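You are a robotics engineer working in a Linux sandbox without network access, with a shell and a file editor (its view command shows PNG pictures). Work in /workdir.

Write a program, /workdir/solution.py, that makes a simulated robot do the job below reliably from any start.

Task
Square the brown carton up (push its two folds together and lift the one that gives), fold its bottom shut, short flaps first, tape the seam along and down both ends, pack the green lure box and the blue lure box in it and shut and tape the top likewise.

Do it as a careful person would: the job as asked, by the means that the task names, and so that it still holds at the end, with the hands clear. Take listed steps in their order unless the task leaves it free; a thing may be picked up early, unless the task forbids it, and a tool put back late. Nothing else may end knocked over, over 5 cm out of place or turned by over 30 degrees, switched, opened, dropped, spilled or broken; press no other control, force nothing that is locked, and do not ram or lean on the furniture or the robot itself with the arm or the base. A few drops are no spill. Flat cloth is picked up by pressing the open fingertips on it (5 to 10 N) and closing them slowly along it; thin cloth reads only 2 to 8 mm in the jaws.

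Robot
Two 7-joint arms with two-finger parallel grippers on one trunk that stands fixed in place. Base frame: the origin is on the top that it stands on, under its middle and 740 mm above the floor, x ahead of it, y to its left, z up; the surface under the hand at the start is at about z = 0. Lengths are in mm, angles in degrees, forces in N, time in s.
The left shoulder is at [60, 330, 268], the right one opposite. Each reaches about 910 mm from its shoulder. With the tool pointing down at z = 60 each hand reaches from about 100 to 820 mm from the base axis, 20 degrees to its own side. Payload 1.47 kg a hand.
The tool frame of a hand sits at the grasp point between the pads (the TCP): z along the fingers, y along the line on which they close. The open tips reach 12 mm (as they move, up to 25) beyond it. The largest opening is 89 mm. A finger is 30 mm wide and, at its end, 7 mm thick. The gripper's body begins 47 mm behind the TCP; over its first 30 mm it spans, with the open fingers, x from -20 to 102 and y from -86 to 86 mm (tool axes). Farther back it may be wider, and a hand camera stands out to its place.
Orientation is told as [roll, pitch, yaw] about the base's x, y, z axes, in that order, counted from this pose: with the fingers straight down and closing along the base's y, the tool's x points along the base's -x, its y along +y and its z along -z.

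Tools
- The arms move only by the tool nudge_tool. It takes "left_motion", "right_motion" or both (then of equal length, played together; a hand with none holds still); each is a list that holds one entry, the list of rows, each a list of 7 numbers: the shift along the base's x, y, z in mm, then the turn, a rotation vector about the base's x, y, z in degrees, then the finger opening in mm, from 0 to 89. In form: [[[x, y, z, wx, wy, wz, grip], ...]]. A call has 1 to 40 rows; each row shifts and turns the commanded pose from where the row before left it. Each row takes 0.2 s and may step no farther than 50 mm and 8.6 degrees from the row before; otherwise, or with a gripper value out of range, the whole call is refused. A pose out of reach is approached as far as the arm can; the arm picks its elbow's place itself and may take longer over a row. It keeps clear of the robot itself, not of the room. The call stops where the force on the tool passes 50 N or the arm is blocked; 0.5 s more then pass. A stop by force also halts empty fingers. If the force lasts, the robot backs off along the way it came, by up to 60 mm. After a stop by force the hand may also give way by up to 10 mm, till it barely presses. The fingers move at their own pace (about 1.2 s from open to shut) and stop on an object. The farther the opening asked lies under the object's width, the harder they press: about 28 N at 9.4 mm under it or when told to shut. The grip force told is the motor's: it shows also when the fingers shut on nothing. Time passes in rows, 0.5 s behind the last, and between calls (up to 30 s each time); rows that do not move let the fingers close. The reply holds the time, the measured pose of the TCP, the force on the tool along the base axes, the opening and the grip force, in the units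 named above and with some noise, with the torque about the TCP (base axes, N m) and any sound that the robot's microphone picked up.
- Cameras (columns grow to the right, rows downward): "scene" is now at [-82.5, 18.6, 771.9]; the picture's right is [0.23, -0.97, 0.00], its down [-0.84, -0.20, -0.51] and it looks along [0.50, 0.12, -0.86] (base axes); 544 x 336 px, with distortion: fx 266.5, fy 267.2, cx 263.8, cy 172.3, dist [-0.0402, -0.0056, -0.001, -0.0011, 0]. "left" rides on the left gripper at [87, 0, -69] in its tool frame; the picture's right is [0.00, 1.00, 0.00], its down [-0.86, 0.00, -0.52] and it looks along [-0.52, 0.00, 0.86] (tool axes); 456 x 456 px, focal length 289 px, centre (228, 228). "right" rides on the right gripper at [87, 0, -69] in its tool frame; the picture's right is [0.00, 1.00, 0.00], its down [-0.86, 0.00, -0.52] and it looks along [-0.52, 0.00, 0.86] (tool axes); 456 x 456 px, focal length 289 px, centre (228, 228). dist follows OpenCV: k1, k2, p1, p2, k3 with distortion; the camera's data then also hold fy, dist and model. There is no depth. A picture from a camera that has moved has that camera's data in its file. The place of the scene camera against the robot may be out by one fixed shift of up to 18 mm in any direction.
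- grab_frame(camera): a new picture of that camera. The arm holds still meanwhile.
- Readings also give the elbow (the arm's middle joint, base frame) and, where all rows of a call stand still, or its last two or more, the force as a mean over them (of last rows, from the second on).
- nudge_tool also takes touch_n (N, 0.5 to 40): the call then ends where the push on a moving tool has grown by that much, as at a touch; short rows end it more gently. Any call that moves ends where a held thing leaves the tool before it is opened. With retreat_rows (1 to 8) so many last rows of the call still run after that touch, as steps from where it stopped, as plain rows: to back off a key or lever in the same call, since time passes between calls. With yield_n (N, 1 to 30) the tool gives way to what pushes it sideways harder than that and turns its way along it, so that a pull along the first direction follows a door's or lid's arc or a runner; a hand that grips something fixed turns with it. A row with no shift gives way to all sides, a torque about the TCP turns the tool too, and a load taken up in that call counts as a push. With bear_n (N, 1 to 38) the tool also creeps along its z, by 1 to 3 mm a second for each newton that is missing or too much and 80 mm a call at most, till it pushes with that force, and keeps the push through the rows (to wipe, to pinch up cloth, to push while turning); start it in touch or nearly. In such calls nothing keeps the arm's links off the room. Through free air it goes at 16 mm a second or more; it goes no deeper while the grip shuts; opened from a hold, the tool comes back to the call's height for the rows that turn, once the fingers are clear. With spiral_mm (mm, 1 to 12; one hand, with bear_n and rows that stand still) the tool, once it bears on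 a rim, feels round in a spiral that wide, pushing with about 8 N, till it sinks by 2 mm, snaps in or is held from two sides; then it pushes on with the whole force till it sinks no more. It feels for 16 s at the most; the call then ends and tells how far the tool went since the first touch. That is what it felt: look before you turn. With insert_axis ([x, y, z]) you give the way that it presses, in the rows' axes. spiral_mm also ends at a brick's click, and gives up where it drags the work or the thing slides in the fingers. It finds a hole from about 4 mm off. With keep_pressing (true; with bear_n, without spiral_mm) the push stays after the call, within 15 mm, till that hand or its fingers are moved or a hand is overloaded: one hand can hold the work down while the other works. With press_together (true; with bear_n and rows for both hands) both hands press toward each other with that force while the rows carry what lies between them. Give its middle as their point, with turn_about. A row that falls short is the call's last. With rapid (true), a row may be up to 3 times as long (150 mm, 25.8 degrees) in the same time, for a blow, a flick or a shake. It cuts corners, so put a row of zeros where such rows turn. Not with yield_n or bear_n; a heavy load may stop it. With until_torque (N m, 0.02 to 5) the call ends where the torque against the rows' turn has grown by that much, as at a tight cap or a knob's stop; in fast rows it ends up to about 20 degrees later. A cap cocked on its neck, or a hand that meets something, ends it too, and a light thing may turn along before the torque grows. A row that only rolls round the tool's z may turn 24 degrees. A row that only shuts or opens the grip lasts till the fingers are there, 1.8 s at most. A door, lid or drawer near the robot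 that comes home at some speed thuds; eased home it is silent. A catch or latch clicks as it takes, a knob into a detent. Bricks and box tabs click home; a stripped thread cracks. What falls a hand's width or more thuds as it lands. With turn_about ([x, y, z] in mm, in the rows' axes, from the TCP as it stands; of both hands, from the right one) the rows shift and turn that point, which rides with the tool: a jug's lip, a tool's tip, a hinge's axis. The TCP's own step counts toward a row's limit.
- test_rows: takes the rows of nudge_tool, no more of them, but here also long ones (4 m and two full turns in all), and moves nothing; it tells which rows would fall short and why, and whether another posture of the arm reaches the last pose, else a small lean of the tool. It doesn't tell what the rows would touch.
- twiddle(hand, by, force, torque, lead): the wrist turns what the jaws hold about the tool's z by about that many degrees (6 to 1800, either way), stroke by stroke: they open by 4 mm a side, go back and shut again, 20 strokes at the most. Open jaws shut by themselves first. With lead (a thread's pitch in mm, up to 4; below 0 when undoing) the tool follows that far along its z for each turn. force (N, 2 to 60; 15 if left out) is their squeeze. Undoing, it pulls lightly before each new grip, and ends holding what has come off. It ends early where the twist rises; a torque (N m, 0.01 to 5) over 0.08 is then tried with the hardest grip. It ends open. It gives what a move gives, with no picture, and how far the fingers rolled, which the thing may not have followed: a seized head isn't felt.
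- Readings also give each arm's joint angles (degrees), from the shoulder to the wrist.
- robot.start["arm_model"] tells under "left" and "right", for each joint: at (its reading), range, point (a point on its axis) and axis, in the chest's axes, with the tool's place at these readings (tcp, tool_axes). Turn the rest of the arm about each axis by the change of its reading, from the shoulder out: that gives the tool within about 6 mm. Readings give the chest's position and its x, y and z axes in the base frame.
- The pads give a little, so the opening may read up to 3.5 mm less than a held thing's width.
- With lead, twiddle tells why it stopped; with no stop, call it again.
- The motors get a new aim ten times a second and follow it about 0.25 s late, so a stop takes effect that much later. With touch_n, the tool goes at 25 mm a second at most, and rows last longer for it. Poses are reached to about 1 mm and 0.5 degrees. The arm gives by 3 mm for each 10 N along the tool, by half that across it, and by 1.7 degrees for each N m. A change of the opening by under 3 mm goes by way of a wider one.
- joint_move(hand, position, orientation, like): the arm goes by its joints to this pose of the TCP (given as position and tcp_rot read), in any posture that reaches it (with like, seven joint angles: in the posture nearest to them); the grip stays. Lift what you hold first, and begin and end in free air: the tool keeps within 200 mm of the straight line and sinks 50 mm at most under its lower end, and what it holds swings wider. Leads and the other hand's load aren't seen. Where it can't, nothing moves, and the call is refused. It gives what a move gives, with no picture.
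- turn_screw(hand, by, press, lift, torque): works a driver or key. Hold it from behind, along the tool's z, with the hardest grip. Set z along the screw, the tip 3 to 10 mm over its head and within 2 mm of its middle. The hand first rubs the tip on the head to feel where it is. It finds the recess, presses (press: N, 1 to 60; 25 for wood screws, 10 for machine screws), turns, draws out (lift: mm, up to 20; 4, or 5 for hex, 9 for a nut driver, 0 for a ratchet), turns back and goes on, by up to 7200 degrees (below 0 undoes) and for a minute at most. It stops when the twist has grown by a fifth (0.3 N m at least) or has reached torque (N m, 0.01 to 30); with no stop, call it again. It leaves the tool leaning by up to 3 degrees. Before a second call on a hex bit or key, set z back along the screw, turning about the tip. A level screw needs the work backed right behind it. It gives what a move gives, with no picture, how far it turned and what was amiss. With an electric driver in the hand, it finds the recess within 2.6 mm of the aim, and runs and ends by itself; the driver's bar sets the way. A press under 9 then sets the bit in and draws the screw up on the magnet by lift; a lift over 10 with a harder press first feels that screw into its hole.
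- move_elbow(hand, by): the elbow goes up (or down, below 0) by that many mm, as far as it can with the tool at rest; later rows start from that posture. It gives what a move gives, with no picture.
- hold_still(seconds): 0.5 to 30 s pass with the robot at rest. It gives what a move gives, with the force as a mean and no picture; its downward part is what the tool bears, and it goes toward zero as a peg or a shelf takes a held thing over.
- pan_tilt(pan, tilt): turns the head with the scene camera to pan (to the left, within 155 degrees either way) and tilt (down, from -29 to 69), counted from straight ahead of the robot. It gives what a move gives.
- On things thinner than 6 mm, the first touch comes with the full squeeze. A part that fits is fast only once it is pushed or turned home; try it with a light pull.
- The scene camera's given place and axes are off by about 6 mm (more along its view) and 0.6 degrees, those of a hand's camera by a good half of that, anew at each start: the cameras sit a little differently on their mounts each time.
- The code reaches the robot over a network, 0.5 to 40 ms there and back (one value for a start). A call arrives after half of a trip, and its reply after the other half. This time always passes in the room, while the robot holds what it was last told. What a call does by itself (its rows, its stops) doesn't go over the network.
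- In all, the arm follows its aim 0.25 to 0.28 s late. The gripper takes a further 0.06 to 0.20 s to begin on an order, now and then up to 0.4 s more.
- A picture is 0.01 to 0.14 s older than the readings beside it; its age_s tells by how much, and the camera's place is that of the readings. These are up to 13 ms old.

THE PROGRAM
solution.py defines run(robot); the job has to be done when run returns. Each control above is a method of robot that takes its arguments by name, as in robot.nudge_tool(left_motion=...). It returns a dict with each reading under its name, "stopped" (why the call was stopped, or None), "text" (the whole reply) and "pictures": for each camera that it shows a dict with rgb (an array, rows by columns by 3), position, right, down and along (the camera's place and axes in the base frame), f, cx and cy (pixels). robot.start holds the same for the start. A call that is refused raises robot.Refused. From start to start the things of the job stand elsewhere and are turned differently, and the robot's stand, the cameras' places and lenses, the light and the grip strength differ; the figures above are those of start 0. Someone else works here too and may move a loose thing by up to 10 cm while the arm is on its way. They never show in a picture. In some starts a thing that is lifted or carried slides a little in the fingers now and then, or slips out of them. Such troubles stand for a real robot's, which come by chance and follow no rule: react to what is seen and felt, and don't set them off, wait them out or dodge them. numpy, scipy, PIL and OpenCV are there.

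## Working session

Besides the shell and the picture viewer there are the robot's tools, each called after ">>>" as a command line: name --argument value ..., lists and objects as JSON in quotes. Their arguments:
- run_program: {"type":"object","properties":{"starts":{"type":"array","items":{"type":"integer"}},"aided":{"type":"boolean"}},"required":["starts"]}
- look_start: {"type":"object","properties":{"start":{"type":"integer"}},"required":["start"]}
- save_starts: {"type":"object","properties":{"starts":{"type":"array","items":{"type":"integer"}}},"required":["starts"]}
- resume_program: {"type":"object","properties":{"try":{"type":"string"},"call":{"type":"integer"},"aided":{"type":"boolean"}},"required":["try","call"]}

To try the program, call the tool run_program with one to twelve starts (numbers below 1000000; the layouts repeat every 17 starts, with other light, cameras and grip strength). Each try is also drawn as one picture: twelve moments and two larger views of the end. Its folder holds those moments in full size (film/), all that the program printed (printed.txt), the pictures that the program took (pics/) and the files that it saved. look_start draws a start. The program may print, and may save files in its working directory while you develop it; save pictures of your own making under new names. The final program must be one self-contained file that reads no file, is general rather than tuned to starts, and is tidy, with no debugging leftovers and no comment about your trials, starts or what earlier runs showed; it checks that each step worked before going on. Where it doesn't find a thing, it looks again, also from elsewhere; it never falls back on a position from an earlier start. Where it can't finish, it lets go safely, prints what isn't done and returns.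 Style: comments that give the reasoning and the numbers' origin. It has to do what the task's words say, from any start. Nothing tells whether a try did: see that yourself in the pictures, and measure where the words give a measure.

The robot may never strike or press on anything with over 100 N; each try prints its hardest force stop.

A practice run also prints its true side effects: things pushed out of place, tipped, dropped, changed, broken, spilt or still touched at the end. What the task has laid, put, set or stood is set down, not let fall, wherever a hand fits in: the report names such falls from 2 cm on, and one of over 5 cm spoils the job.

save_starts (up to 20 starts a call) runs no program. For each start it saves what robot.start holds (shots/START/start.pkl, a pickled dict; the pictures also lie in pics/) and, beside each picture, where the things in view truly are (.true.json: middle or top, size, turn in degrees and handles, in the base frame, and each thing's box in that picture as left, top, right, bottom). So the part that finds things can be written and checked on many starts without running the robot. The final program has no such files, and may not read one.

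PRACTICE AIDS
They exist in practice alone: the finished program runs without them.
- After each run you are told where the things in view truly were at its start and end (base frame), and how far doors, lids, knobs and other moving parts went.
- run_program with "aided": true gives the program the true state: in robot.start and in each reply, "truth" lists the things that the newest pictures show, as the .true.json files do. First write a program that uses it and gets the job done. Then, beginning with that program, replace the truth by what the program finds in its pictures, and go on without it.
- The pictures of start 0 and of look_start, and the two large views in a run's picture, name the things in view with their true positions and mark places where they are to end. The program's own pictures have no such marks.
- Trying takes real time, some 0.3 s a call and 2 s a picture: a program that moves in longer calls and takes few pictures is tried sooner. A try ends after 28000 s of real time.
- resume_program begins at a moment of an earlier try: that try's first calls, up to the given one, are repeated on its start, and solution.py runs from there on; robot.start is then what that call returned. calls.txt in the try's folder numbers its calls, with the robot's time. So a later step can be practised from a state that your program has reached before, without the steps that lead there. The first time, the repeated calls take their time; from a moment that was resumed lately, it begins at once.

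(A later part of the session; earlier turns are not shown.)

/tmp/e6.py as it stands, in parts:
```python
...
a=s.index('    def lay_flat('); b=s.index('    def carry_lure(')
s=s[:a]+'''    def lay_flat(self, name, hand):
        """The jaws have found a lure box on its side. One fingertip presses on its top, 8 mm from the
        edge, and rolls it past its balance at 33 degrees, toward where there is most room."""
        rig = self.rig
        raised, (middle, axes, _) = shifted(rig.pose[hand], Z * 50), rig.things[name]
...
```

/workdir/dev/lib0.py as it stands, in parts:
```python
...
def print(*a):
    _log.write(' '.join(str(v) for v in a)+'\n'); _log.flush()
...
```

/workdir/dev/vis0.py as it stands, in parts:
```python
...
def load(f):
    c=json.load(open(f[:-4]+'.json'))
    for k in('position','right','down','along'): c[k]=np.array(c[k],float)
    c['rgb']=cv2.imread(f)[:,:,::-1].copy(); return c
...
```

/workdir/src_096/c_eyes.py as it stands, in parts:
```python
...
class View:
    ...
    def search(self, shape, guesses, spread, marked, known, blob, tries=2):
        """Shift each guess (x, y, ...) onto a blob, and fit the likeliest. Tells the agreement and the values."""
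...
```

```bash
cd /workdir; cat src/b_arm.py
```

```text
# ---------------------------------------------------------------------------------------------
# Arms and room
# ---------------------------------------------------------------------------------------------

# What the arms keep out of, measured with the head camera and widened to hold wherever it stands.
SOCKS = [block_between((380, 250, 0), (500, 440, 60)), block_between((365, -900, 0), (500, -615, 62))]
SHELF = block_between((485, -900, 630), (900, 900, 665))
ROOM = SOCKS + [SHELF] + [block_between(*corners) for corners in (
    ((-900, -900, -200), (900, 900, 0)),        # the bench
    ((-900, -900, 0), (900, -685, 1200)),       # the wall on the right
    ((500, 30, 0), (900, 480, 70)),             # the baskets
    ((500, -900, 0), (900, -400, 125)),
    ((-100, -45, 0), (20, 45, 130)))]           # the foot of the head's mast
ROOM.append((vec(620, -170, 75), rot(Y, 36), vec(100, 270, 165)))     # the leaning leaflet
ROOM.append((vec(-58, 0, 400), rot(Y, -4), vec(36, 32, 420)))         # the head's mast

# Balls (link, share of its length, sideways offset, radius) that cover the upper arm and the forearm's two parts.
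# The robot's own guard keeps 20 mm farther off the shoulder than its housing reaches.
ARM_BALLS = np.array([[0, 0, -20, 70], [0, 0, 62, 74], [0, .4, 55, 62], [0, .5, 0, 52], [0, .75, 0, 52], [0, 1, 0, 52],
                      [1, 0, -76, 52], [1, .7, -58, 50], [1, 0, 0, 52], [1, 1, 0, 50],
                      [2, .3, 0, 45], [2, .5, -45, 32], [2, .75, -60, 30], [2, 1, -45, 42], [2, 1, 25, 45]])
# Balls (x, y, z in the tool's axes, radius) that cover the wrist, the gripper and its camera.
HAND_BALLS = np.array([[0, 0, -260, 48], [0, 0, -215, 48], [0, 0, -170, 48], [0, 0, -130, 48],
                       [0, 0, -90, 42], [0, 45, -75, 35], [0, -45, -75, 35], [85, 0, -80, 27],
                       [-40, 0, -105, 25]], float)
FINGER_BALLS = np.array([[0, 30, -5, 27], [0, -30, -5, 27]], float)
NO_LOAD = np.empty((0, 4))
# Joint angles that keep each arm out of the other's way and of the head camera's view of the work.
REST = {LEFT: vec(36, -58, -35, 133, -29, 98, 10), RIGHT: vec(15, -38, -30, 126, -17, 87, -8)}
LEAST_MARGIN = -3.     # the balls and blocks are all a little too large
HOLD_FORCE = 25.       # at a friction of 0.3, enough to hold the carton against the tape gun's push


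class Arm:
    """One arm's kinematics, for many postures (rows of seven angles) at once."""

    def __init__(self, model, chest, side):
        self.zero = np.radians(model['at'])
        self.low, self.high = np.array(model['range'], float).T
        self.axes = np.array([unit(axis) for axis in model['axis']])
        self.cross = np.array([np.cross(np.eye(3), axis) for axis in self.axes])
        points = np.vstack([model['point'], model['tcp']]) + chest
        self.base, self.links = points[0], np.diff(points, axis=0)
        u, _, v = np.linalg.svd(np.array(model['tool_axes'], float).T)
        self.tool = u @ v
        self.to_bend = -230 * np.sign(self.links[3] @ self.axes[4])     # the forearm is cranked
        straight = self.forward(np.zeros((1, 7)))[3][0]
        self.sideways = -side * np.sign(straight[1::2] @ straight[1])   # the left arm's angles are mirrored
        # Postures to search from: elbow up and forearm ahead.
        self.seeds = np.random.RandomState(0).uniform([-70, -50, -80, 70, -70, 30, -170],
                                                      [90, 40, 80, 160, 70, 110, 170], (48, 7))

    def forward(self, postures):
        """TCP, tool axes, and a point on each joint with its axis."""
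        angles = (np.radians(postures) - self.zero)[..., None, None]
        turns = np.eye(3) + np.sin(angles) * self.cross + (1 - np.cos(angles)) * (self.cross @ self.cross)
        for joint in range(1, 7):
            turns[:, joint] = turns[:, joint - 1] @ turns[:, joint]
        points = self.base + np.cumsum(np.einsum('nkij,kj->nki', turns, self.links), axis=1)
        joints = np.concatenate([np.broadcast_to(self.base, (len(points), 1, 3)), points[:, :6]], axis=1)
        return points[:, 6], turns[:, 6] @ self.tool, joints, np.einsum('nkij,kj->nki', turns, self.axes)

    def solve(self, pose, postures, rounds):
        """Least change of the postures that reaches a pose, as the arm's own control moves it."""
        for _ in range(rounds):
            tcp, tool, joints, axes = self.forward(postures)
            turn = Rotation.from_matrix(pose[1] @ tool.transpose(0, 2, 1)).as_rotvec()
            miss = np.hstack([pose[0] - tcp, 200 * turn])       # a radian counts as 200 mm
            error = np.linalg.norm(miss, axis=1)
            miss *= (80 / np.maximum(error, 80))[:, None]
            jacobian = np.concatenate([np.cross(axes, tcp[:, None] - joints), 200 * axes], axis=2)
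            damped = np.linalg.solve(jacobian.transpose(0, 2, 1) @ jacobian + 60 * np.eye(6), miss[..., None])
            postures = np.clip(postures + np.degrees(jacobian @ damped)[..., 0], self.low, self.high)
        return postures, error

    def balls(self, postures, extra=None):
        """Middles and radii of balls that cover the arm from the shoulder to the hand."""
        tcp, tool, joints, axes = self.forward(postures)
        bend = joints[:, 4] + axes[:, 4] * self.to_bend
        starts = np.stack([joints[:, 1], joints[:, 3], bend], axis=1)
        ends = np.stack([joints[:, 2], bend, joints[:, 4]], axis=1)
        link = ARM_BALLS[:, 0].astype(int)
        middles = (starts[:, link] + (ends - starts)[:, link] * ARM_BALLS[:, 1:2]
                   + (axes[:, 1::2] * self.sideways[:, None])[:, link] * ARM_BALLS[:, 2:3])
        hand = HAND_BALLS if extra is None else np.vstack([HAND_BALLS, extra])
        middles = np.concatenate([middles, tcp[:, None] + hand[:, :3] @ tool.transpose(0, 2, 1)], axis=1)
        return middles, np.r_[ARM_BALLS[:, 3], hand[:, 3]]

    def clearance(self, postures, blocks, balls=None, extra=None):
        """The least gap to some blocks and balls, to the robot's two pedestals and to its own shoulder."""
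        middles, radii = self.balls(postures, extra)
        gap = np.min([block_distance(middles, block) for block in blocks], axis=0)
        fore = np.count_nonzero(ARM_BALLS[:, 0] < 2) + 2        # only what lies beyond can meet its own arm
        for side, first in ((1, fore), (-1, 0)):
            nearest = np.clip(middles * Z, 0, 270) + level(self.base * vec(1, side, 1))
            gap[:, first:] = np.minimum(gap, np.linalg.norm(middles - nearest, axis=2) - 62)[:, first:]
        own = np.linalg.norm(middles[:, fore:, None] - middles[:, None, :3], axis=3) - 58
        gap[:, fore:] = np.minimum(gap[:, fore:], own.min(axis=2))
        gap[:, :2] = 999        # the shoulder only turns on the spot
        if balls is not None:
            away = np.linalg.norm(middles[:, :, None] - balls[0], axis=3) - balls[1]
            gap = np.minimum(gap, away.min(axis=2))
        return (gap - radii).min(axis=1)

    def postures_for(self, poses, present, balls=None, blocks=()):
        """Postures at the first pose from which the arm can run through the rest, and their margins."""
        starts, error = self.solve(poses[0], np.vstack([present, self.seeds]), 45)
        starts = starts[(error < .5) & (starts[:, 5] > -10) & (np.abs(starts[:, [2, 4]]) < 125).all(axis=1)]
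        postures, margin = starts, np.full(len(starts), 999.)
        path = [poses[0]] + [pose for a, b in zip(poses, poses[1:])
                             for pose in blend(a, b, steps_between(a, b, 35, 10))]
        for pose in path if len(starts) else ():
            before = postures
            postures, error = self.solve(pose, postures, 4)
            to_limit = np.minimum(postures - self.low, self.high - postures).min(axis=1)
            jump = np.abs(postures - before).max(axis=1)        # large near a singular posture
            # A degree to a joint's end counts as 3 mm of room.
            margin = np.min([margin, 3 * to_limit, 110 - 2.5 * jump, np.where(error < 2, 999, -999),
                             self.clearance(postures, ROOM + list(blocks), balls)], axis=0)
        return starts, margin

    def route_margin(self, start, ends, blocks, balls, extra):
        """Room along the joints' straight way to each end posture; its very ends count for less."""
        t = np.linspace(0, 1, 15)[1:]
        way = (start + (ends - start)[:, None] * t[:, None]).reshape(-1, 7)
        gap = self.clearance(way, blocks, balls, extra).reshape(len(ends), -1)
        here = self.clearance(start[None], blocks, balls, extra)
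        grace = np.maximum(20 - here, 0) * (1 - t) ** 2 + np.maximum(20 - gap[:, -1:], 0) * t ** 2
        # joint_move refuses ways that stray 200 mm from the straight line or sink by 50 mm.
        tcp = self.forward(way)[0].reshape(len(ends), -1, 3)
        first, last = self.forward(start[None])[0][0], tcp[:, -1:]
        line = last - first
        along = np.clip(((tcp - first) * line).sum(axis=2) / ((line ** 2).sum(axis=2) + 1e-6), 0, 1)
        stray = np.linalg.norm(tcp - first - along[..., None] * line, axis=2)
        sink = np.minimum(first[2], last[..., 2]) - tcp[..., 2]
        return np.min([gap + grace, 195 - stray, 3 * (48 - sink)], axis=0).min(axis=1)


def rows_through(poses, opening):
    return [[*map(float, b[0] - a[0]), *map(float, turn_between(a[1], b[1])), float(opening)]
            for a, b in zip(poses, poses[1:])]


class Rig:
    """The robot's controls, with the commanded poses kept and the replies checked."""

    def __init__(self, robot):
        self.robot, self.last = robot, dict(robot.start)
        chest = vec(*self.last['chest position'])
        self.arm = {hand: Arm(self.last['arm_model'][hand], chest, SIDE[hand]) for hand in HANDS}
        self.pose = {hand: self.measured(hand) for hand in HANDS}
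        self.opening = {hand: min(self.width(hand), 89.) for hand in HANDS}
        self.load = {hand: NO_LOAD for hand in HANDS}               # balls round what a hand holds
        self.things = {}                                            # blocks round what lies about
        self.sounds = []

    def measured(self, hand):
        turn = Rotation.from_euler('xyz', self.last[hand + '_tcp_rot'], degrees=True)
        return vec(*self.last[hand + '_position']), turn.as_matrix() @ TOOL_DOWN

    def force(self, hand):
        return vec(*self.last[hand + '_wrist_force'])

    def width(self, hand):
        return self.last[hand + '_width']

    def holds(self, hand):
        return self.opening[hand] == 0 and self.width(hand) > 1.5 and self.last[hand + '_grip_force'] > 5

    def posture(self, hand):
        return vec(*self.last[hand + '_joint angles'])

    def balls(self, hand):
        middles, radii = self.arm[hand].balls(self.posture(hand)[None], np.vstack([FINGER_BALLS, self.load[hand]]))
        return middles[0], radii

    def call(self, control, **arguments):
        reply = getattr(self.robot, control)(**arguments)
        self.last.update(reply)
        for heard in re.findall(r'^heard: (.*)$', reply['text'], re.M):
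            self.sounds += heard.split(', ')
        return reply

    def wait(self, seconds):
        self.call('hold_still', seconds=seconds)

    def move(self, paths, step=40., grip=None, settle=0, **options):
        """Run hands through equally long lists of poses. Tells whether a touch ended the move.

        grip gives new openings; settle adds rows at rest, over which the force is averaged."""
        self.opening.update(grip or {})
        ways = {hand: [self.pose[hand]] for hand in paths}
        for ends in zip(*paths.values()):
            count = max(steps_between(way[-1], end, step, 8.) for way, end in zip(ways.values(), ends))
            for way, end in zip(ways.values(), ends):
                way += blend(way[-1], end, count)
        ways = {hand: way[1:] + way[-1:] * settle for hand, way in ways.items()}
        while any(ways.values()):
            motions = {hand + '_motion': [rows_through([self.pose[hand]] + way[:40], self.opening[hand])]
                       for hand, way in ways.items()}
            reply = self.call('nudge_tool', **motions, **options)
            stop, short = reply['stopped'], 'out of reach' in reply['text']
            if not stop and not short:
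                self.pose.update({hand: way[:40][-1] for hand, way in ways.items()})
                ways = {hand: way[40:] for hand, way in ways.items()}
                continue
            self.pose.update({hand: self.measured(hand) for hand in (HANDS if stop else paths)})
            if stop and 'as was asked' in stop:
                return True
            slipped = re.search(r'row (\d+) \((left|right) hand\): the held thing left', stop or '')
            if slipped and not len(self.load[slipped[2]]):
                # A flap that slid out from between empty fingers is no loss: go on from that row.
                rest = {hand: way[min(int(slipped[1]), len(way) - 1):] for hand, way in ways.items()}
                return self.move(rest, step, **options)
            raise Trouble(stop or 'a pose is out of reach')
        self.check_loads()
        return False

    def check_loads(self):
        for hand in HANDS:
            if len(self.load[hand]) and not self.holds(hand):
                raise Trouble(f'what the {hand} hand held has slipped out')

    def go(self, hand, *poses, grip=None, **options):
        return self.move({hand: list(poses)}, grip=None if grip is None else {hand: grip}, **options)

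    def shift(self, hand, by, **options):
        return self.go(hand, shifted(self.pose[hand], by), **options)

    def set_grip(self, **openings):
        self.move({hand: [self.pose[hand]] for hand in openings}, grip=openings)

    def press(self, hand, direction, force, stiffness, most, free=np.zeros(3)):
        """Advance by small steps till the hand pushes with a force; free is what it reads in the air.

        Unlike a stop by touch, this leaves the other hand's push as it is. Tells the way gone."""
        gone = 0.
        for _ in range(20):
            missing = force + (self.force(hand) - free) @ direction
            if abs(missing) < 1 + .1 * force:
                return gone
            step = float(np.clip(missing / stiffness, -6, 6))
            gone += step
            if abs(gone) > most:
                break
            self.shift(hand, direction * step, step=3, settle=3)
        raise Trouble(f'the {hand} hand finds nothing firm to press on')

    def hold_down(self, hand, most):
        """Bear on the carton. The arm yields sideways as it does, at 2 N a mm; that push is taken out
        again, for it would use up the carton's friction on the bench."""
        self.press(hand, -Z, HOLD_FORCE, 3, most)
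        self.shift(hand, level(self.force(hand)) / 2, settle=2)

    def margin(self, hand, poses, blocks=()):
        """The best margin with which a hand could run through these poses."""
        return self.arm[hand].postures_for(poses, self.posture(hand), self.balls(OTHER[hand]), blocks)[1].max(initial=-999)

    def reaches(self, hand, poses):
        """The robot's own word on whether a hand can run through these poses from where it is."""
        rows = rows_through([self.pose[hand], *poses], self.opening[hand])
        return 'every row is in reach' in self.robot.test_rows(**{hand + '_motion': [rows]})['text']

    def travel(self, hand, poses, mind_other=True):
        """Go through free air to the first pose, in a posture that suits the others as well."""
        other = self.balls(OTHER[hand]) if mind_other else None
        ends, margins = self.arm[hand].postures_for(poses, self.posture(hand), other)
        if margins.max(initial=-999) < LEAST_MARGIN:
            raise Trouble(f'the {hand} hand cannot reach {np.round(poses[0][0])}')
        good = margins >= min(margins.max() - 8, 30)
        self.assume(hand, ends[good], margins[good])

    def travel_best(self, hand, ways, blocks):
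        """Travel to the start of the way that leaves most room, the earlier the better. Tells which that is."""
        margins = [min(self.margin(hand, way, blocks), 20) for way in ways]
        if max(margins, default=-999) < LEAST_MARGIN:
            raise Trouble(f'the {hand} hand has no room')
        self.travel(hand, ways[np.argmax(margins)])
        return np.argmax(margins)

    def rest(self, *hands):
        for hand in hands:
            if np.abs(self.posture(hand) - REST[hand]).max() > 6:
                self.assume(hand, REST[hand][None])

    def assume(self, hand, ends, margins=0):
        """Move by the joints, clear of everything, into the best of some postures."""
        arm, other = self.arm[hand], self.balls(OTHER[hand])
        blocks, extra = ROOM + list(self.things.values()), np.vstack([FINGER_BALLS, self.load[hand]])
        chance = np.random.RandomState(1)
        for refusals in range(8):
            start = self.posture(hand)
            rooms = arm.route_margin(start, ends, blocks, other, extra)
            pick = (3 * np.minimum(rooms, 25) + .5 * np.minimum(margins, 50) - .06 * np.abs(ends - start).sum(axis=1)).argmax()
            end, room = ends[pick], -999 if refusals % 2 else rooms[pick]
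            route = [end]
            if room < 12:
                # Go round by way of a posture between the two with the hand raised or drawn in.
                between = (start + end) / 2
                vias = between + chance.uniform(-1, 1, (150, 7)) * vec(35, 30, 30, 30, 30, 30, 40) * (1 + refusals / 6)
                vias = np.clip(vias, arm.low + 10, arm.high - 10)
                rooms = np.min([arm.clearance(vias, blocks, other, extra)] + [
                    arm.route_margin(posture, vias, blocks, other, extra) for posture in (start, end)], axis=0)
                pick = (np.minimum(rooms, 30) - .02 * np.abs(vias - between).sum(axis=1)).argmax()
                if rooms[pick] > room:
                    room, route = rooms[pick], [vias[pick], end]
            if room >= LEAST_MARGIN and all(self.joint_move(hand, posture) for posture in route):
                return
        raise Trouble(f'the {hand} hand has no free way')

    def joint_move(self, hand, posture):
        """Tells whether the robot's own guard let the arm go."""
        tcp, tool = [part[0] for part in self.arm[hand].forward(posture[None])[:2]]
        angles = Rotation.from_matrix(tool @ TOOL_DOWN.T).as_euler('xyz', degrees=True)
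        try:
            reply = self.call('joint_move', hand=hand, position=tcp.tolist(), orientation=angles.tolist(), like=posture.tolist())
        except self.robot.Refused:
            return False
        self.pose.update({each: self.measured(each) for each in (HANDS if reply['stopped'] else [hand])})
        if reply['stopped']:
            raise Trouble(reply['stopped'])
        self.check_loads()
        return True
```

View /workdir/runs/096_start137/film.png

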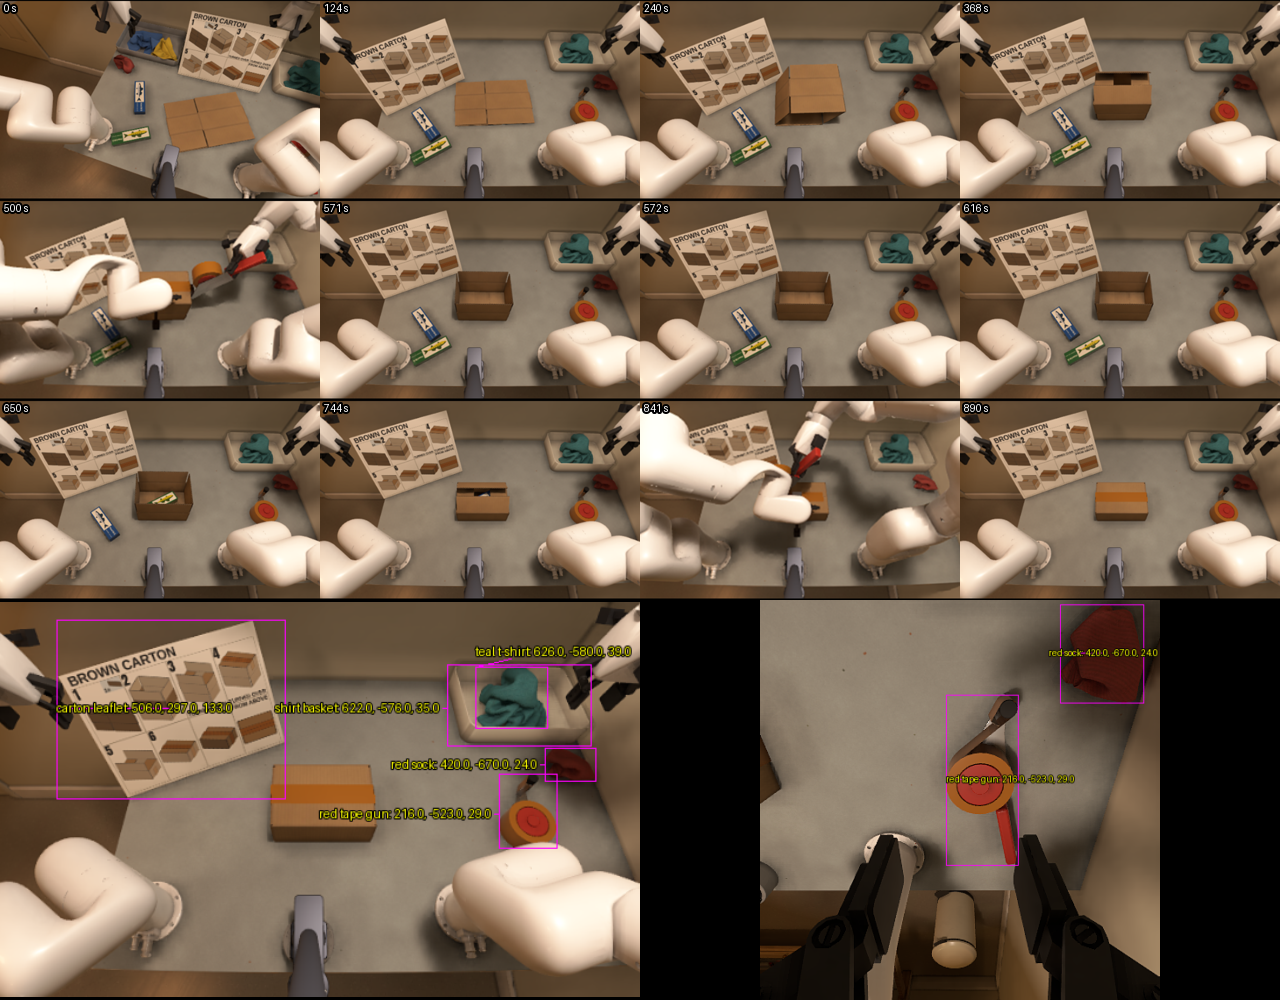

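```bash
cd /workdir; sed -n 1,330p src/d_job.py
```

```text
# ---------------------------------------------------------------------------------------------
# The job
# ---------------------------------------------------------------------------------------------

OVERVIEW = vec(220, -80, 500)                    # from here a hand's camera sees the flat carton wherever it lies
GUN_STATION = vec(270, -510, 0), heading(13)     # where the gun is easy to pick up
TURNING_PLACE = vec(305, -435, 0)                # round here its handle can swing clear of everything

# The bench that the carton and the hands round it need; the second block is under the left camera
# while that hand leans back from the rising wall.
WORK_AREA = [block_between((70, -330, 0), (470, 20, 60)), block_between((190, 20, 0), (470, 135, 60)),
             block_between((285, 135, 0), (355, 270, 60))]
LEFT_FOOT = block_between((-100, 270, 0), (120, 395, 200))      # where the left arm stands
BEYOND_BENCH = block_between((-900, FREE_BENCH[1][1], 0), (900, 900, 200))

ATTEMPTS = 7
TOP_FORCE, END_FORCE = 7.5, 6.6      # tape takes from 4 N on; on an end wall, over 6 lever the jaws open
GUN_LIFT = vec(20, 10, 170)      # steeply, for the roller points at a basket
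# How far down the ends the roller runs. With the tape's free end that makes a good 50, as the leaflet shows.
LEFT_TAIL, RIGHT_TAIL = 46., 36.
ROLLER_OUT = END + ROLLER_RADIUS
# The gun's way back over the carton, as stations: along the seam, above the top, rise of the handle.
TO_LEFT_END = [(-100, 60, 45), (END, 45, 60), (ROLLER_OUT + 20, 10, 82), (ROLLER_OUT + 10, -LEFT_TAIL, 92)]
# Balls round the fingertips and knuckles of jaws that are 80 open.
OPEN_JAWS = np.array([[x, side * y, z, radius] for side in (1, -1)
                      for x, y, z, radius in ((-9, 44, 5, 6), (9, 44, 5, 6), (0, 50, -25, 16), (0, 62, -60, 22))])


class Job:
    def __init__(self, robot):
        self.rig = Rig(robot)
        self.eyes = Eyes(self.rig)
        self.gun_home = None        # where the gun was found
        self.gun_in_hand = None     # its origin and axes in the right tool's frame
        self.strip_laid = False     # from when a strip has reached its end till it has been looked at
        self.put_back = None        # how to be rid of what a hand is carrying
        self.loose = list(LURES)    # the lure boxes that are not packed yet
        self.over_carton = set()    # and those that have been lifted to be packed
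        self.doubted = np.zeros(3)  # where a lure box seemed not to be held by its middle

    def let_go(self):
        """Put down what is being carried, and bring the hands up and away from whatever they touch."""
        rig = self.rig
        put_back, self.put_back = self.put_back, None
        if put_back:
            try:
                put_back()
            except Trouble:
                self.put_back = put_back if any(map(rig.holds, HANDS)) else None
                if self.put_back:
                    raise
        for hand in HANDS:
            rig.load[hand] = NO_LOAD
            if rig.holds(hand):
                rig.set_grip(**{hand: min(rig.width(hand) + 7, 89)})
        for hand in sorted(HANDS, key=lambda hand: -rig.pose[hand][0][2]):
            rise = 280 - rig.pose[hand][0][2]
            if rise > 0:
                with contextlib.suppress(Trouble):      # as high as it goes will do
                    rig.go(hand, backed_off(rig.pose[hand], 15), shifted(backed_off(rig.pose[hand], 15), Z * rise), step=25)
        rig.rest(*sorted(HANDS, key=lambda hand: SIDE[hand] * rig.pose[hand][0][1], reverse=True))

    def recover(self):
        for _ in range(3):
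            try:
                return self.let_go()
            except (Trouble, self.rig.robot.Refused) as trouble:
                print(f'Could not get the hands clear: {trouble}.')

    def give_up(self):
        """What could not be taken back is set down where it is."""
        def set_down():
            for hand in filter(self.rig.holds, HANDS):
                with contextlib.suppress(Trouble):
                    self.rig.shift(hand, -Z * self.rig.pose[hand][0][2], step=5, touch_n=5)

        if self.put_back:
            self.put_back = set_down
            self.recover()

    def tare(self, hand):
        """What a hand reads in free air, with whatever it holds."""
        self.rig.go(hand, self.rig.pose[hand], settle=6)
        return self.rig.force(hand)

    def survey(self):
        rig = self.rig
        rig.call('pan_tilt', pan=0, tilt=62)
        for hand in HANDS:
            middles, radii = rig.balls(hand)
            if (block_distance(middles, SHELF) - radii).min() < 25:     # a move by the joints might raise the wrist into it
                rig.shift(hand, vec(-60, 0, -25))
        rig.rest(*HANDS)
        self.gun_home = self.eyes.gun()
        for name in LURES:
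            self.eyes.lure(name)
        self.eyes.calibrate(OVERVIEW, [-X])

    def slide(self, options, obstacles=(), force=8):
        """Draw something flat over the bench under the two open fingertips. Of some options
        (hand, lean, poses) the most upright one is taken that leaves the arm enough room."""
        rig = self.rig
        for hand, _, poses in sorted(options, key=lambda option: abs(option[1]) / 10 - min(rig.margin(
                option[0], [shifted(option[2][0], Z * 110)] + option[2], obstacles), 20)):
            rig.travel(hand, [shifted(poses[0], Z * 110)] + poses)
            if rig.reaches(hand, poses):
                break
            rig.rest(hand)
        else:
            raise Trouble('no hand can slide it')
        rig.go(hand, shifted(poses[0], Z * 10), grip=89)
        if not rig.go(hand, shifted(poses[0], -Z * 14), step=3, touch_n=3):
            raise Trouble('the fingers met nothing to slide')
        rig.go(hand, *[(level(tcp, rig.pose[hand][0][2]), axes) for tcp, axes in poses[1:]], step=15, bear_n=force)
        rig.pose[hand] = rig.measured(hand)
        rig.shift(hand, Z * 120)
        rig.rest(hand)

    def drag(self, top, goal, along, turn, force=8):
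        """Where the jaws cannot get at a thing, the fingertips draw it away by its top, turning it on the way."""
        self.slide([(hand, lean, [on_tips(top + level(goal - top) * t, upright(rot(Z, turn * t + side) @ unit(along), lean), 89)
                                  for t in np.linspace(0, 1, 6)])
                    for hand in HANDS for side in (90, -90) for lean in (5, 20, 35, -20, -35)], [self.rig.things['carton']], force)

    # ----- the lure boxes -----

    @staticmethod
    def on_lure(middle, camera, lean):
        """The pose that holds a lure box across its width, with the pads 18 mm down its sides.

        A hand that must lean away from something also holds the box farther toward that end."""
        return middle - camera * 2.2 * lean + Z * (20 + .1 * lean), upright(camera, -lean)

    def lure_way(self, place, camera, end, lean, height):
        grasp = self.on_lure(place, camera, lean)
        away = level(grasp[0] - self.rig.arm[LEFT].base)        # it rises slantwise, off the left shoulder
        away *= max(215 / np.linalg.norm(away) - 1, 0) / 190
        return [shifted(grasp, (Z + away) * 120), grasp, shifted(grasp, (Z + away) * height), shifted(end, Z * height), end]

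    def plan_lure(self, name, goals, height, leans):
        """How best to take a lure box to one of some goals (middle, camera direction).

        Tells the merit, the hand, the camera's direction on taking it, the lean and the last pose."""
        rig = self.rig
        middle, along = self.eyes.lure(name)
        others = [block for other, block in rig.things.items() if other != name]
        best = None
        for lean, hand, camera in itertools.product(leans, HANDS, (along, -along)):
            for goal in goals:
                way = self.lure_way(middle, camera, self.on_lure(*goal, lean), lean, height)
                jaws = way[1][0] + OPEN_JAWS[:, :3] @ way[1][1].T
                margin = min(rig.margin(hand, way[:2], [rig.things['carton']]), 30,
                             *(3 * (block_distance(jaws, block) - OPEN_JAWS[:, 3]).min() for block in others))
                if best is not None and margin - .3 * lean < best[0]:
                    break
                merit = min(rig.margin(hand, way), margin) - .3 * lean - .03 * np.linalg.norm(turn_between(way[0][1], way[-1][1]))
                if best is None or merit > best[0]:
                    best = merit, hand, camera, lean, way[-1]
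            if best[0] > 22:
                break
        return best

    def grasp_lure(self, name, plan, height):
        """Look again from just above a lure box and take hold of it. Tells the way on from there."""
        rig = self.rig
        _, hand, camera, lean, end = plan
        rig.set_grip(**{hand: 80})
        rig.travel(hand, self.lure_way(rig.things[name][0], camera, end, lean, height))
        seen = self.eyes.lure_below(hand, rig.things[name], (80, 40))
        way = seen and self.lure_way(seen[0], seen[1] * np.sign(seen[1] @ camera), end, lean, height)
        if not way or not rig.reaches(hand, way):
            raise Trouble(f'the {name} lure box is not where it was')
        rig.things[name] = lure_block(*seen)
        rig.go(hand, shifted(way[1], Z * 45))
        if rig.go(hand, way[1], step=5, touch_n=6):
            raise Trouble(f'the fingers landed on something beside the {name} lure box')
        rig.set_grip(**{hand: 0})
        if abs(rig.width(hand) - LURE_ON_SIDE[1]) < 4:
            self.lay_flat(name, hand)
            raise Trouble(f'the {name} lure box had to be laid flat first')
        if abs(rig.width(hand) - LURE_BOX[1]) > 5:
            raise Trouble(f'the {name} lure box is not in the fingers')
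        # If it has been moved along itself since the look, it would not go into the carton. Such a doubt
        # is settled if the next look finds it in the same place.
        if not (lean or np.linalg.norm(seen[0] - self.doubted) < 10 or self.eyes.lure_centred(hand)):
            self.doubted = seen[0]
            raise Trouble(f'the {name} lure box is not held by its middle')
        return way

    def lay_flat(self, name, hand):
        """The jaws have found a lure box on its side. One fingertip presses on its top, 8 mm from the
        edge, and rolls it past its balance at 33 degrees, toward where there is most room."""
        rig = self.rig
        raised, (middle, axes, _) = shifted(rig.pose[hand], Z * 50), rig.things[name]
        side = max((raised[1][:, 1], -raised[1][:, 1]), key=lambda side: min(
            gap_between(lure_block(middle + side * 41, axes[:, 0]), block) for block in [BEYOND_BENCH, *self.neighbours(name)]))
        rig.set_grip(**{hand: 60})
        rig.go(hand, raised, shifted(raised, -side * 22), step=20)
        if not rig.shift(hand, -Z * 25, step=2, touch_n=4):
            raise Trouble(f'the finger did not meet the {name} lure box')
        spoke = Z * LURE_ON_SIDE[2] - side * 8
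        rig.go(hand, *[shifted(rig.pose[hand], rot(np.cross(Z, side), angle) @ spoke - spoke - Z * 2) for angle in range(0, 46, 5)])

    def carry_lure(self, name, plan, height, opening):
        rig, hand = self.rig, plan[1]
        _, grasp, lifted, above, end = self.grasp_lure(name, plan, height)

        def lower(pose):
            """Tells whether it got all the way down. A box that hangs aslant touches early, and is pressed level."""
            if not (rig.go(hand, shifted(pose, Z * 25), step=5, touch_n=8) or rig.go(hand, shifted(pose, -Z * 20), step=2.5, touch_n=3)):
                raise Trouble('the lure box found no ground')
            if 8 < rig.pose[hand][0][2] - pose[0][2] < 40:
                rig.go(hand, pose, step=2.5, touch_n=8)
            return rig.pose[hand][0][2] < pose[0][2] + 18      # it cannot have slid farther in the pads

        def release(opening):
            self.put_back, rig.load[hand] = None, NO_LOAD
            rig.set_grip(**{hand: opening})
            rig.shift(hand, Z * max(height, 110), step=25)

        def put_back():
            if rig.holds(hand):     # it may hang askew by now, so it goes back higher than it came
                high = shifted(lifted, Z * 60)
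                rig.go(hand, (level(rig.pose[hand][0], high[0][2]), rig.pose[hand][1]), high, lifted, step=30)
                lower(grasp)
                release(75)

        del rig.things[name]
        rig.load[hand], self.put_back = np.array([[x, 0, 20, 30] for x in (-60, 0, 60)]), put_back
        rig.go(hand, lifted, step=30)
        rig.go(hand, above, step=30)
        if not lower(end):
            raise Trouble('the lure box has landed on something')
        release(opening)
        return hand

    def neighbours(self, name):
        """What a lure box must be laid clear of."""
        return [block for other, block in self.rig.things.items() if other != name] + [LEFT_FOOT] + SOCKS + ROOM[-3:]

    def parking_place(self, name, sweep, gap):
        """The nearest place on the left where a lure box is out of the carton's way by some gap."""
        here, others = self.rig.things[name], self.neighbours(name)
        places = [lure_block(vec(x, y, 0), heading(yaw))
                  for x in range(70, 311, 15) for y in range(60, 361, 15) for yaw in (0, 30, 60, 90, 120, 150)]
        # Within 215 of the left arm's foot a box is hard to take up again.
        places.sort(key=lambda place: np.linalg.norm(place[0] - here[0]) + 60 * (1 - abs(place[1][:, 0] @ here[1][:, 0]))
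                    + 6 * max(215 - np.linalg.norm(level(place[0] - self.rig.arm[LEFT].base)), 0))
        for place in places:
            if (rim(place)[:, 1].max() < 385 and all(gap_between(place, block) > gap for block in (*WORK_AREA, *sweep))
                    and all(gap_between(place, block) > 28 for block in others)):
                return place[0], place[1][:, 0]
        raise Trouble(f'there is no room to set the {name} lure box aside')

    def set_aside(self, name, sweep=(), gap=14):
        goal, along = self.parking_place(name, sweep, gap)
        plan = self.plan_lure(name, [(goal, along), (goal, -along)], 42, (0, 14, 26))
        if plan[0] > -5:
            self.rig.rest(self.carry_lure(name, plan, 42, 75))
        else:
            middle, axes, _ = self.rig.things[name]
            self.drag(level(middle, LURE_BOX[2]), goal, axes[:, 0], wrap(yaw_of(along) - yaw_of(axes[:, 0]), 180))

    def make_room(self, sweep=()):
        """Set aside the lure boxes that lie where the carton is worked on, or on the blocks that it will sweep."""
        rig = self.rig
        for gap in (14, 14, 22, 30, 30):       # the head camera may see a box nearer than it is
            for name in self.loose:
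                self.eyes.lure(name)
            in_the_way = [name for name in self.loose if min(gap_between(rig.things[name], block) for block in (*WORK_AREA, *sweep)) < 0]
            if not in_the_way:
                return
            self.set_aside(max(in_the_way, key=lambda name: rig.things[name][0][1]), sweep, gap)
        raise Trouble('the lure boxes stay in the way')

    # ----- squaring the carton up -----

    def drag_way(self, fold, across, count):
        """Places (left fold, direction) that the flat carton passes on its way to be squared.

        It turns about the fingers, and keeps back where a corner would swing into the leaflet."""
        turn = wrap(90 - yaw_of(across))
        start, end = fold - across * DRAG_AT, SQUARING_FOLD - Y * DRAG_AT
        way = []
        for t in np.linspace(0, 1, count + 1):
            direction = rot(Z, turn * t) @ across
            fold_now = start + (end - start) * t + direction * DRAG_AT
            beyond = rim(flat_block(fold_now, direction))[:, 0].max() - SQUARING_FOLD[0] - HALF_OPEN
            way.append((fold_now - X * max(beyond, 0) * (t > 0), direction))
        return way

    def place_flat(self):
        """Slide the flat carton to where both hands can work on its folds."""
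        rig = self.rig
        twist = before = 0.
        for _ in range(5):
            self.make_room([flat_block(*place) for place in self.drag_way(*self.eyes.lying()[:2], 10)])
            fold, across, _ = self.eyes.lying()
            turn = wrap(90 - yaw_of(across))
            if np.linalg.norm(fold - SQUARING_FOLD) < 12 and abs(turn) < 3:
                return fold, across
            # The fingertips slip round on the card. So they turn farther, by what the last slide showed.
            followed = np.clip((before - turn) / twist, .4, 1) if abs(twist) > 5 else 1
            twist, before = np.clip(turn / followed, -max(abs(turn), 60), max(abs(turn), 60)), turn
            self.slide([(LEFT, lean, [
                on_tips(place - direction * DRAG_AT + Z * 13, upright(rot(Z, twist * step / 10) @ across * sign, lean * sign), 89)
                for step, (place, direction) in enumerate(self.drag_way(fold, across, 10))])
                for sign in (-1, 1) for lean in (0, 15, 30)])
        raise Trouble('the flat carton does not slide into place')

    def aim_camera(self):
        """Set the head camera finely at the work place: from two opposite sides, the hand camera's own error cancels."""
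        fold, across = self.place_flat()
        self.eyes.calibrate(level(fold - across * FLAT / 2, 380), [X, -X])

    def square_up(self):
        """The left fingers stop the left fold; the right ones push the other, which gives, and lift it."""
        rig = self.rig
        if self.eyes.lying(opened=True)[2] > 30:
            return
        fold, across = self.place_flat()

        def edge_at(point, axes):
            return point - axes @ vec(-15, 0, tip_length(0)), axes

        def lifted(angle):
            """The right fold swings about the crease 150 away; the fingers stay pressed into it by the bite."""
            bite = np.interp(angle, (2, 6, 14, 30, 80, 110), (19, 19, 9, 5, 5, 0))
            radius = np.interp(angle, (80, 120), (SHORT, SHORT - 15))
```

```bash
cd /workdir/runs/096_start137/pics; ls | grep png | head -50 | tr '\n' ' '; python3 - <<'E'
from PIL import Image, ImageDraw
import glob
fs=['007_scene','011_left','014_scene','018_scene','025_scene','035_scene','048_scene','061_scene']
ims=[Image.open(f+'.png').convert('RGB') for f in fs]
W=544;H=456
o=Image.new('RGB',(W*3,H*3))
for i,(f,im) in enumerate(zip(fs,ims)):
    o.paste(im,((i%3)*W,(i//3)*H)); ImageDraw.Draw(o).text(((i%3)*W+4,(i//3)*H+4),f,fill=(255,255,0))
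o.save('/workdir/v/a.png')
E
```

```text
000_left.png 000_right.png 000_scene.png 006_right.png 007_scene.png 008_scene.png 009_scene.png 011_left.png 014_scene.png 015_scene.png 016_scene.png 017_scene.png 018_scene.png 025_scene.png 026_scene.png 027_scene.png 028_scene.png 035_scene.png 036_scene.png 037_scene.png 038_scene.png 048_scene.png 049_scene.png 050_scene.png 051_scene.png 061_scene.png 062_scene.png 063_scene.png 064_scene.png 074_scene.png 075_scene.png 076_scene.png 077_scene.png 087_scene.png 088_scene.png 089_scene.png 090_scene.png 100_scene.png 101_scene.png 102_scene.png 103_scene.png 113_scene.png 114_scene.png 115_scene.png 116_scene.png 125_scene.png 126_scene.png 127_scene.png 128_scene.png 137_scene.png 
```

View /workdir/v/a.png

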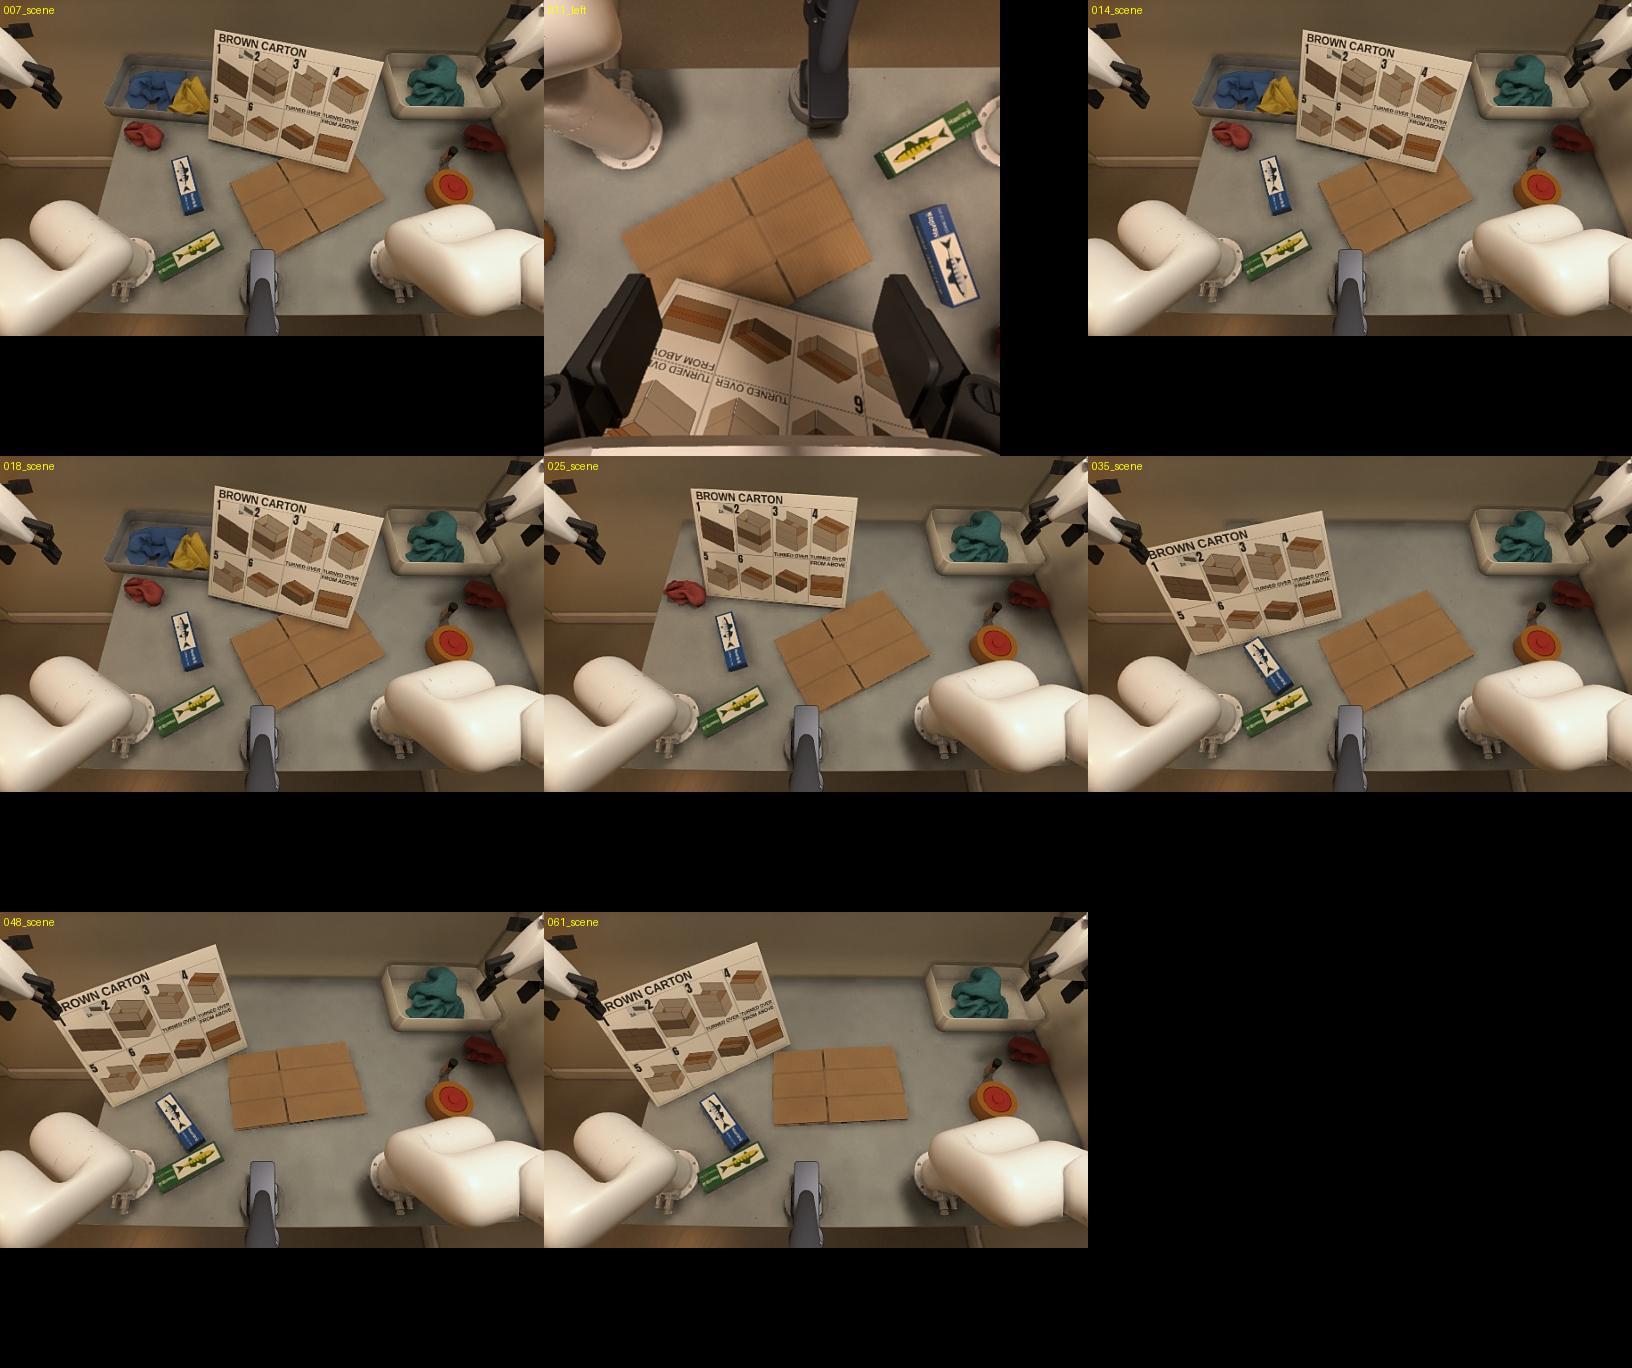

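```bash
cd /workdir/runs/096_start137/pics; python3 - <<'E'
from PIL import Image, ImageDraw
import glob
fs=['000_scene','000_right','006_right','000_left']
ims=[Image.open(f+'.png').convert('RGB') for f in fs]
W=544;H=456
o=Image.new('RGB',(W*2,H*2))
for i,(f,im) in enumerate(zip(fs,ims)):
    o.paste(im,((i%2)*W,(i//2)*H)); ImageDraw.Draw(o).text(((i%2)*W+4,(i//2)*H+4),f,fill=(255,255,0))
o.save('/workdir/v/a.png')
E
cat 000_right.json; echo; cat 006_right.json; ls /workdir/shots | tr '\n' ' '
```

```text
{"position": [578.7, -330.1, 285.3], "right": [0.0016, 1.0, 0.0006], "down": [0.8559, -0.0017, 0.5171], "along": [0.5171, -0.0003, -0.8559], "f": 288.8, "cx": 228.0, "cy": 228.0, "age_s": 0.049}
{"position": [429.2, -481.0, 416.4], "right": [-0.0188, -0.9997, -0.0163], "down": [-0.8678, 0.0082, 0.4968], "along": [-0.4965, 0.0234, -0.8677], "f": 288.8, "cx": 228.0, "cy": 228.0, "age_s": 0.028}0 1 10 105 11 115 12 122 13 14 15 16 2 3 4 5 6 7 8 88 9 
```

View /workdir/v/a.png

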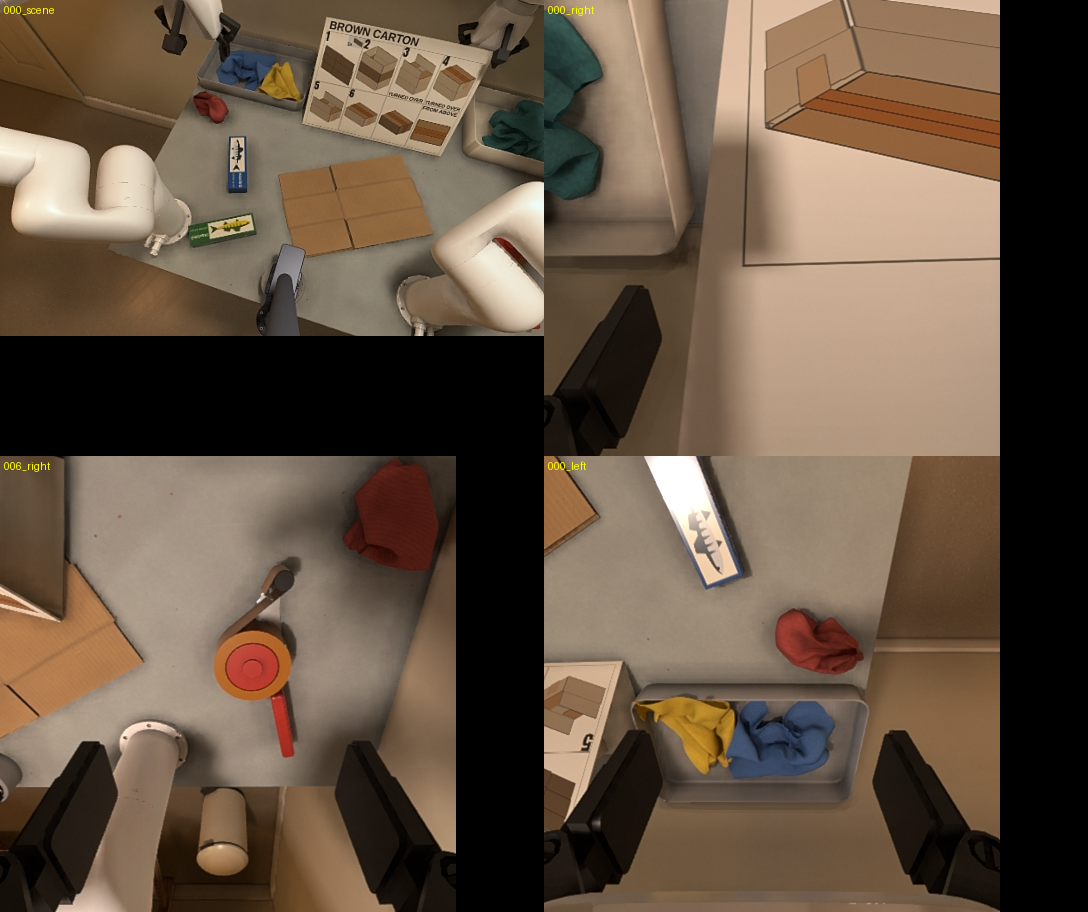

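>>> save_starts --starts '[137,120,103,1]'

```text
shots/137: start.pkl, pics/000_scene.true.json, pics/000_right.true.json, pics/000_left.true.json
shots/120: start.pkl, pics/000_scene.true.json, pics/000_right.true.json, pics/000_left.true.json
shots/103: start.pkl, pics/000_scene.true.json, pics/000_right.true.json, pics/000_left.true.json
shots/1: start.pkl, pics/000_scene.true.json, pics/000_right.true.json, pics/000_left.true.json
```

```bash
cd /workdir; python3 - <<'E'
import json,glob,pickle,re
import numpy as np
d={}
for f in glob.glob('runs/*_start*/pics/000_right.json'):
    s=int(re.search(r'start(\d+)',f)[1])
    j=json.load(open(f)); jl=json.load(open(f.replace('right','left')))
    if abs(j['along'][0]-.517)<.02 and abs(j['along'][1])<.02 and abs(jl['along'][0]-.517)<.02:
        d[s]=(np.array(j['position'])+[87,0,-69],np.array(jl['position'])+[87,0,-69])
for s in sorted(d,key=lambda s:(s%17,s)):
    print(s%17,s,np.round(d[s][0]),np.round(d[s][1]))
E
python3 - <<'E'
import json,glob,pickle
for s in (137,120,103,1):
    st=pickle.load(open(f'/workdir/shots/{s}/start.pkl','rb'))
    print(s,st['right_position'],st['left_position'])
    t=json.load(open(f'/workdir/shots/{s}/pics/000_scene.true.json'))
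    for x in (t if isinstance(t,list) else t.get('things',t)):
        if 'leaf' in str(x): print(x)
E
```

```text
0 119 [ 433. -330.  238.] [428. 302. 239.]
0 136 [ 550. -330.  216.] [448. 290. 276.]
1 137 [ 666. -330.  216.] [359. 296. 322.]
2 138 [455. -87. 260.] [418. 195. 272.]
3 88 [ 465. -388.  314.] [449. 114. 276.]
3 105 [ 423. -356.  237.] [458.  72. 214.]
3 122 [ 424. -325.  242.] [464.  33. 342.]
3 139 [ 387. -254.  313.] [492.  91. 276.]
4 123 [ 443. -135.  240.] [395. 240. 274.]
4 140 [ 368. -134.  308.] [350. 179. 342.]
5 124 [455. -86. 248.] [409. 216. 312.]
5 141 [388. -56. 299.] [350. 181. 340.]
6 125 [383. -86. 320.] [348. 184. 338.]
7 126 [ 500. -257.  242.] [440. 139. 258.]
8 127 [ 409. -216.  269.] [374. 113. 299.]
9 128 [ 411. -214.  290.] [367. 141. 306.]
10 112 [ 434. -330.  269.] [185. 709. 269.]
10 129 [ 550. -330.  217.] [187. 712. 316.]
11 130 [388. -55. 290.] [436. 337. 294.]
12 131 [ 550. -330.  216.] [395. 241. 343.]
13 115 [ 452. -100.  241.] [402. 225. 308.]
13 132 [ 441. -141.  288.] [389. 252. 307.]
14 116 [ 372. -122.  316.] [416. 203. 280.]
14 133 [ 421. -194.  259.] [420. 193. 282.]
15 134 [ 404. -227.  295.] [378. 114. 339.]
16 101 [ 446. -123.  288.] [526. 331. 248.]
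16 118 [ 374. -119.  306.] [378. 270. 298.]
16 135 [ 438. -150.  294.] [396. 239. 285.]
137 [665.0, -330.1, 215.8] [357.4, 293.8, 321.7]
{'name': 'carton leaflet', 'centre': [570.0, -135.0, 133.0], 'size': [420.0, 193.0, 265.0], 'yaw': -88.0, 'tilt': 0, 'foot_top_z': [0.0, 265.0], 'box': [302, 16, 495, 157]}
120 [549.5, -330.0, 216.0] [437.1, 240.9, 326.5]
{'name': 'carton leaflet', 'centre': [569.0, -143.0, 133.0], 'size': [420.0, 193.0, 265.0], 'yaw': -90.0, 'tilt': 0, 'foot_top_z': [0.0, 265.0], 'box': [291, -5, 471, 135]}
103 [549.7, -330.4, 215.9] [339.3, 195.6, 343.1]
{'name': 'carton leaflet', 'centre': [569.0, -143.0, 133.0], 'size': [420.0, 193.0, 265.0], 'yaw': -90.0, 'tilt': 0, 'foot_top_z': [0.0, 265.0], 'box': [296, 0, 468, 136]}
1 [549.6, -330.1, 216.1] [377.3, 268.2, 326.7]
{'name': 'carton leaflet', 'centre': [569.0, -143.0, 133.0], 'size': [420.0, 193.0, 265.0], 'yaw': -90.0, 'tilt': 0, 'foot_top_z': [0.0, 265.0], 'box': [338, 15, 524, 170]}
```

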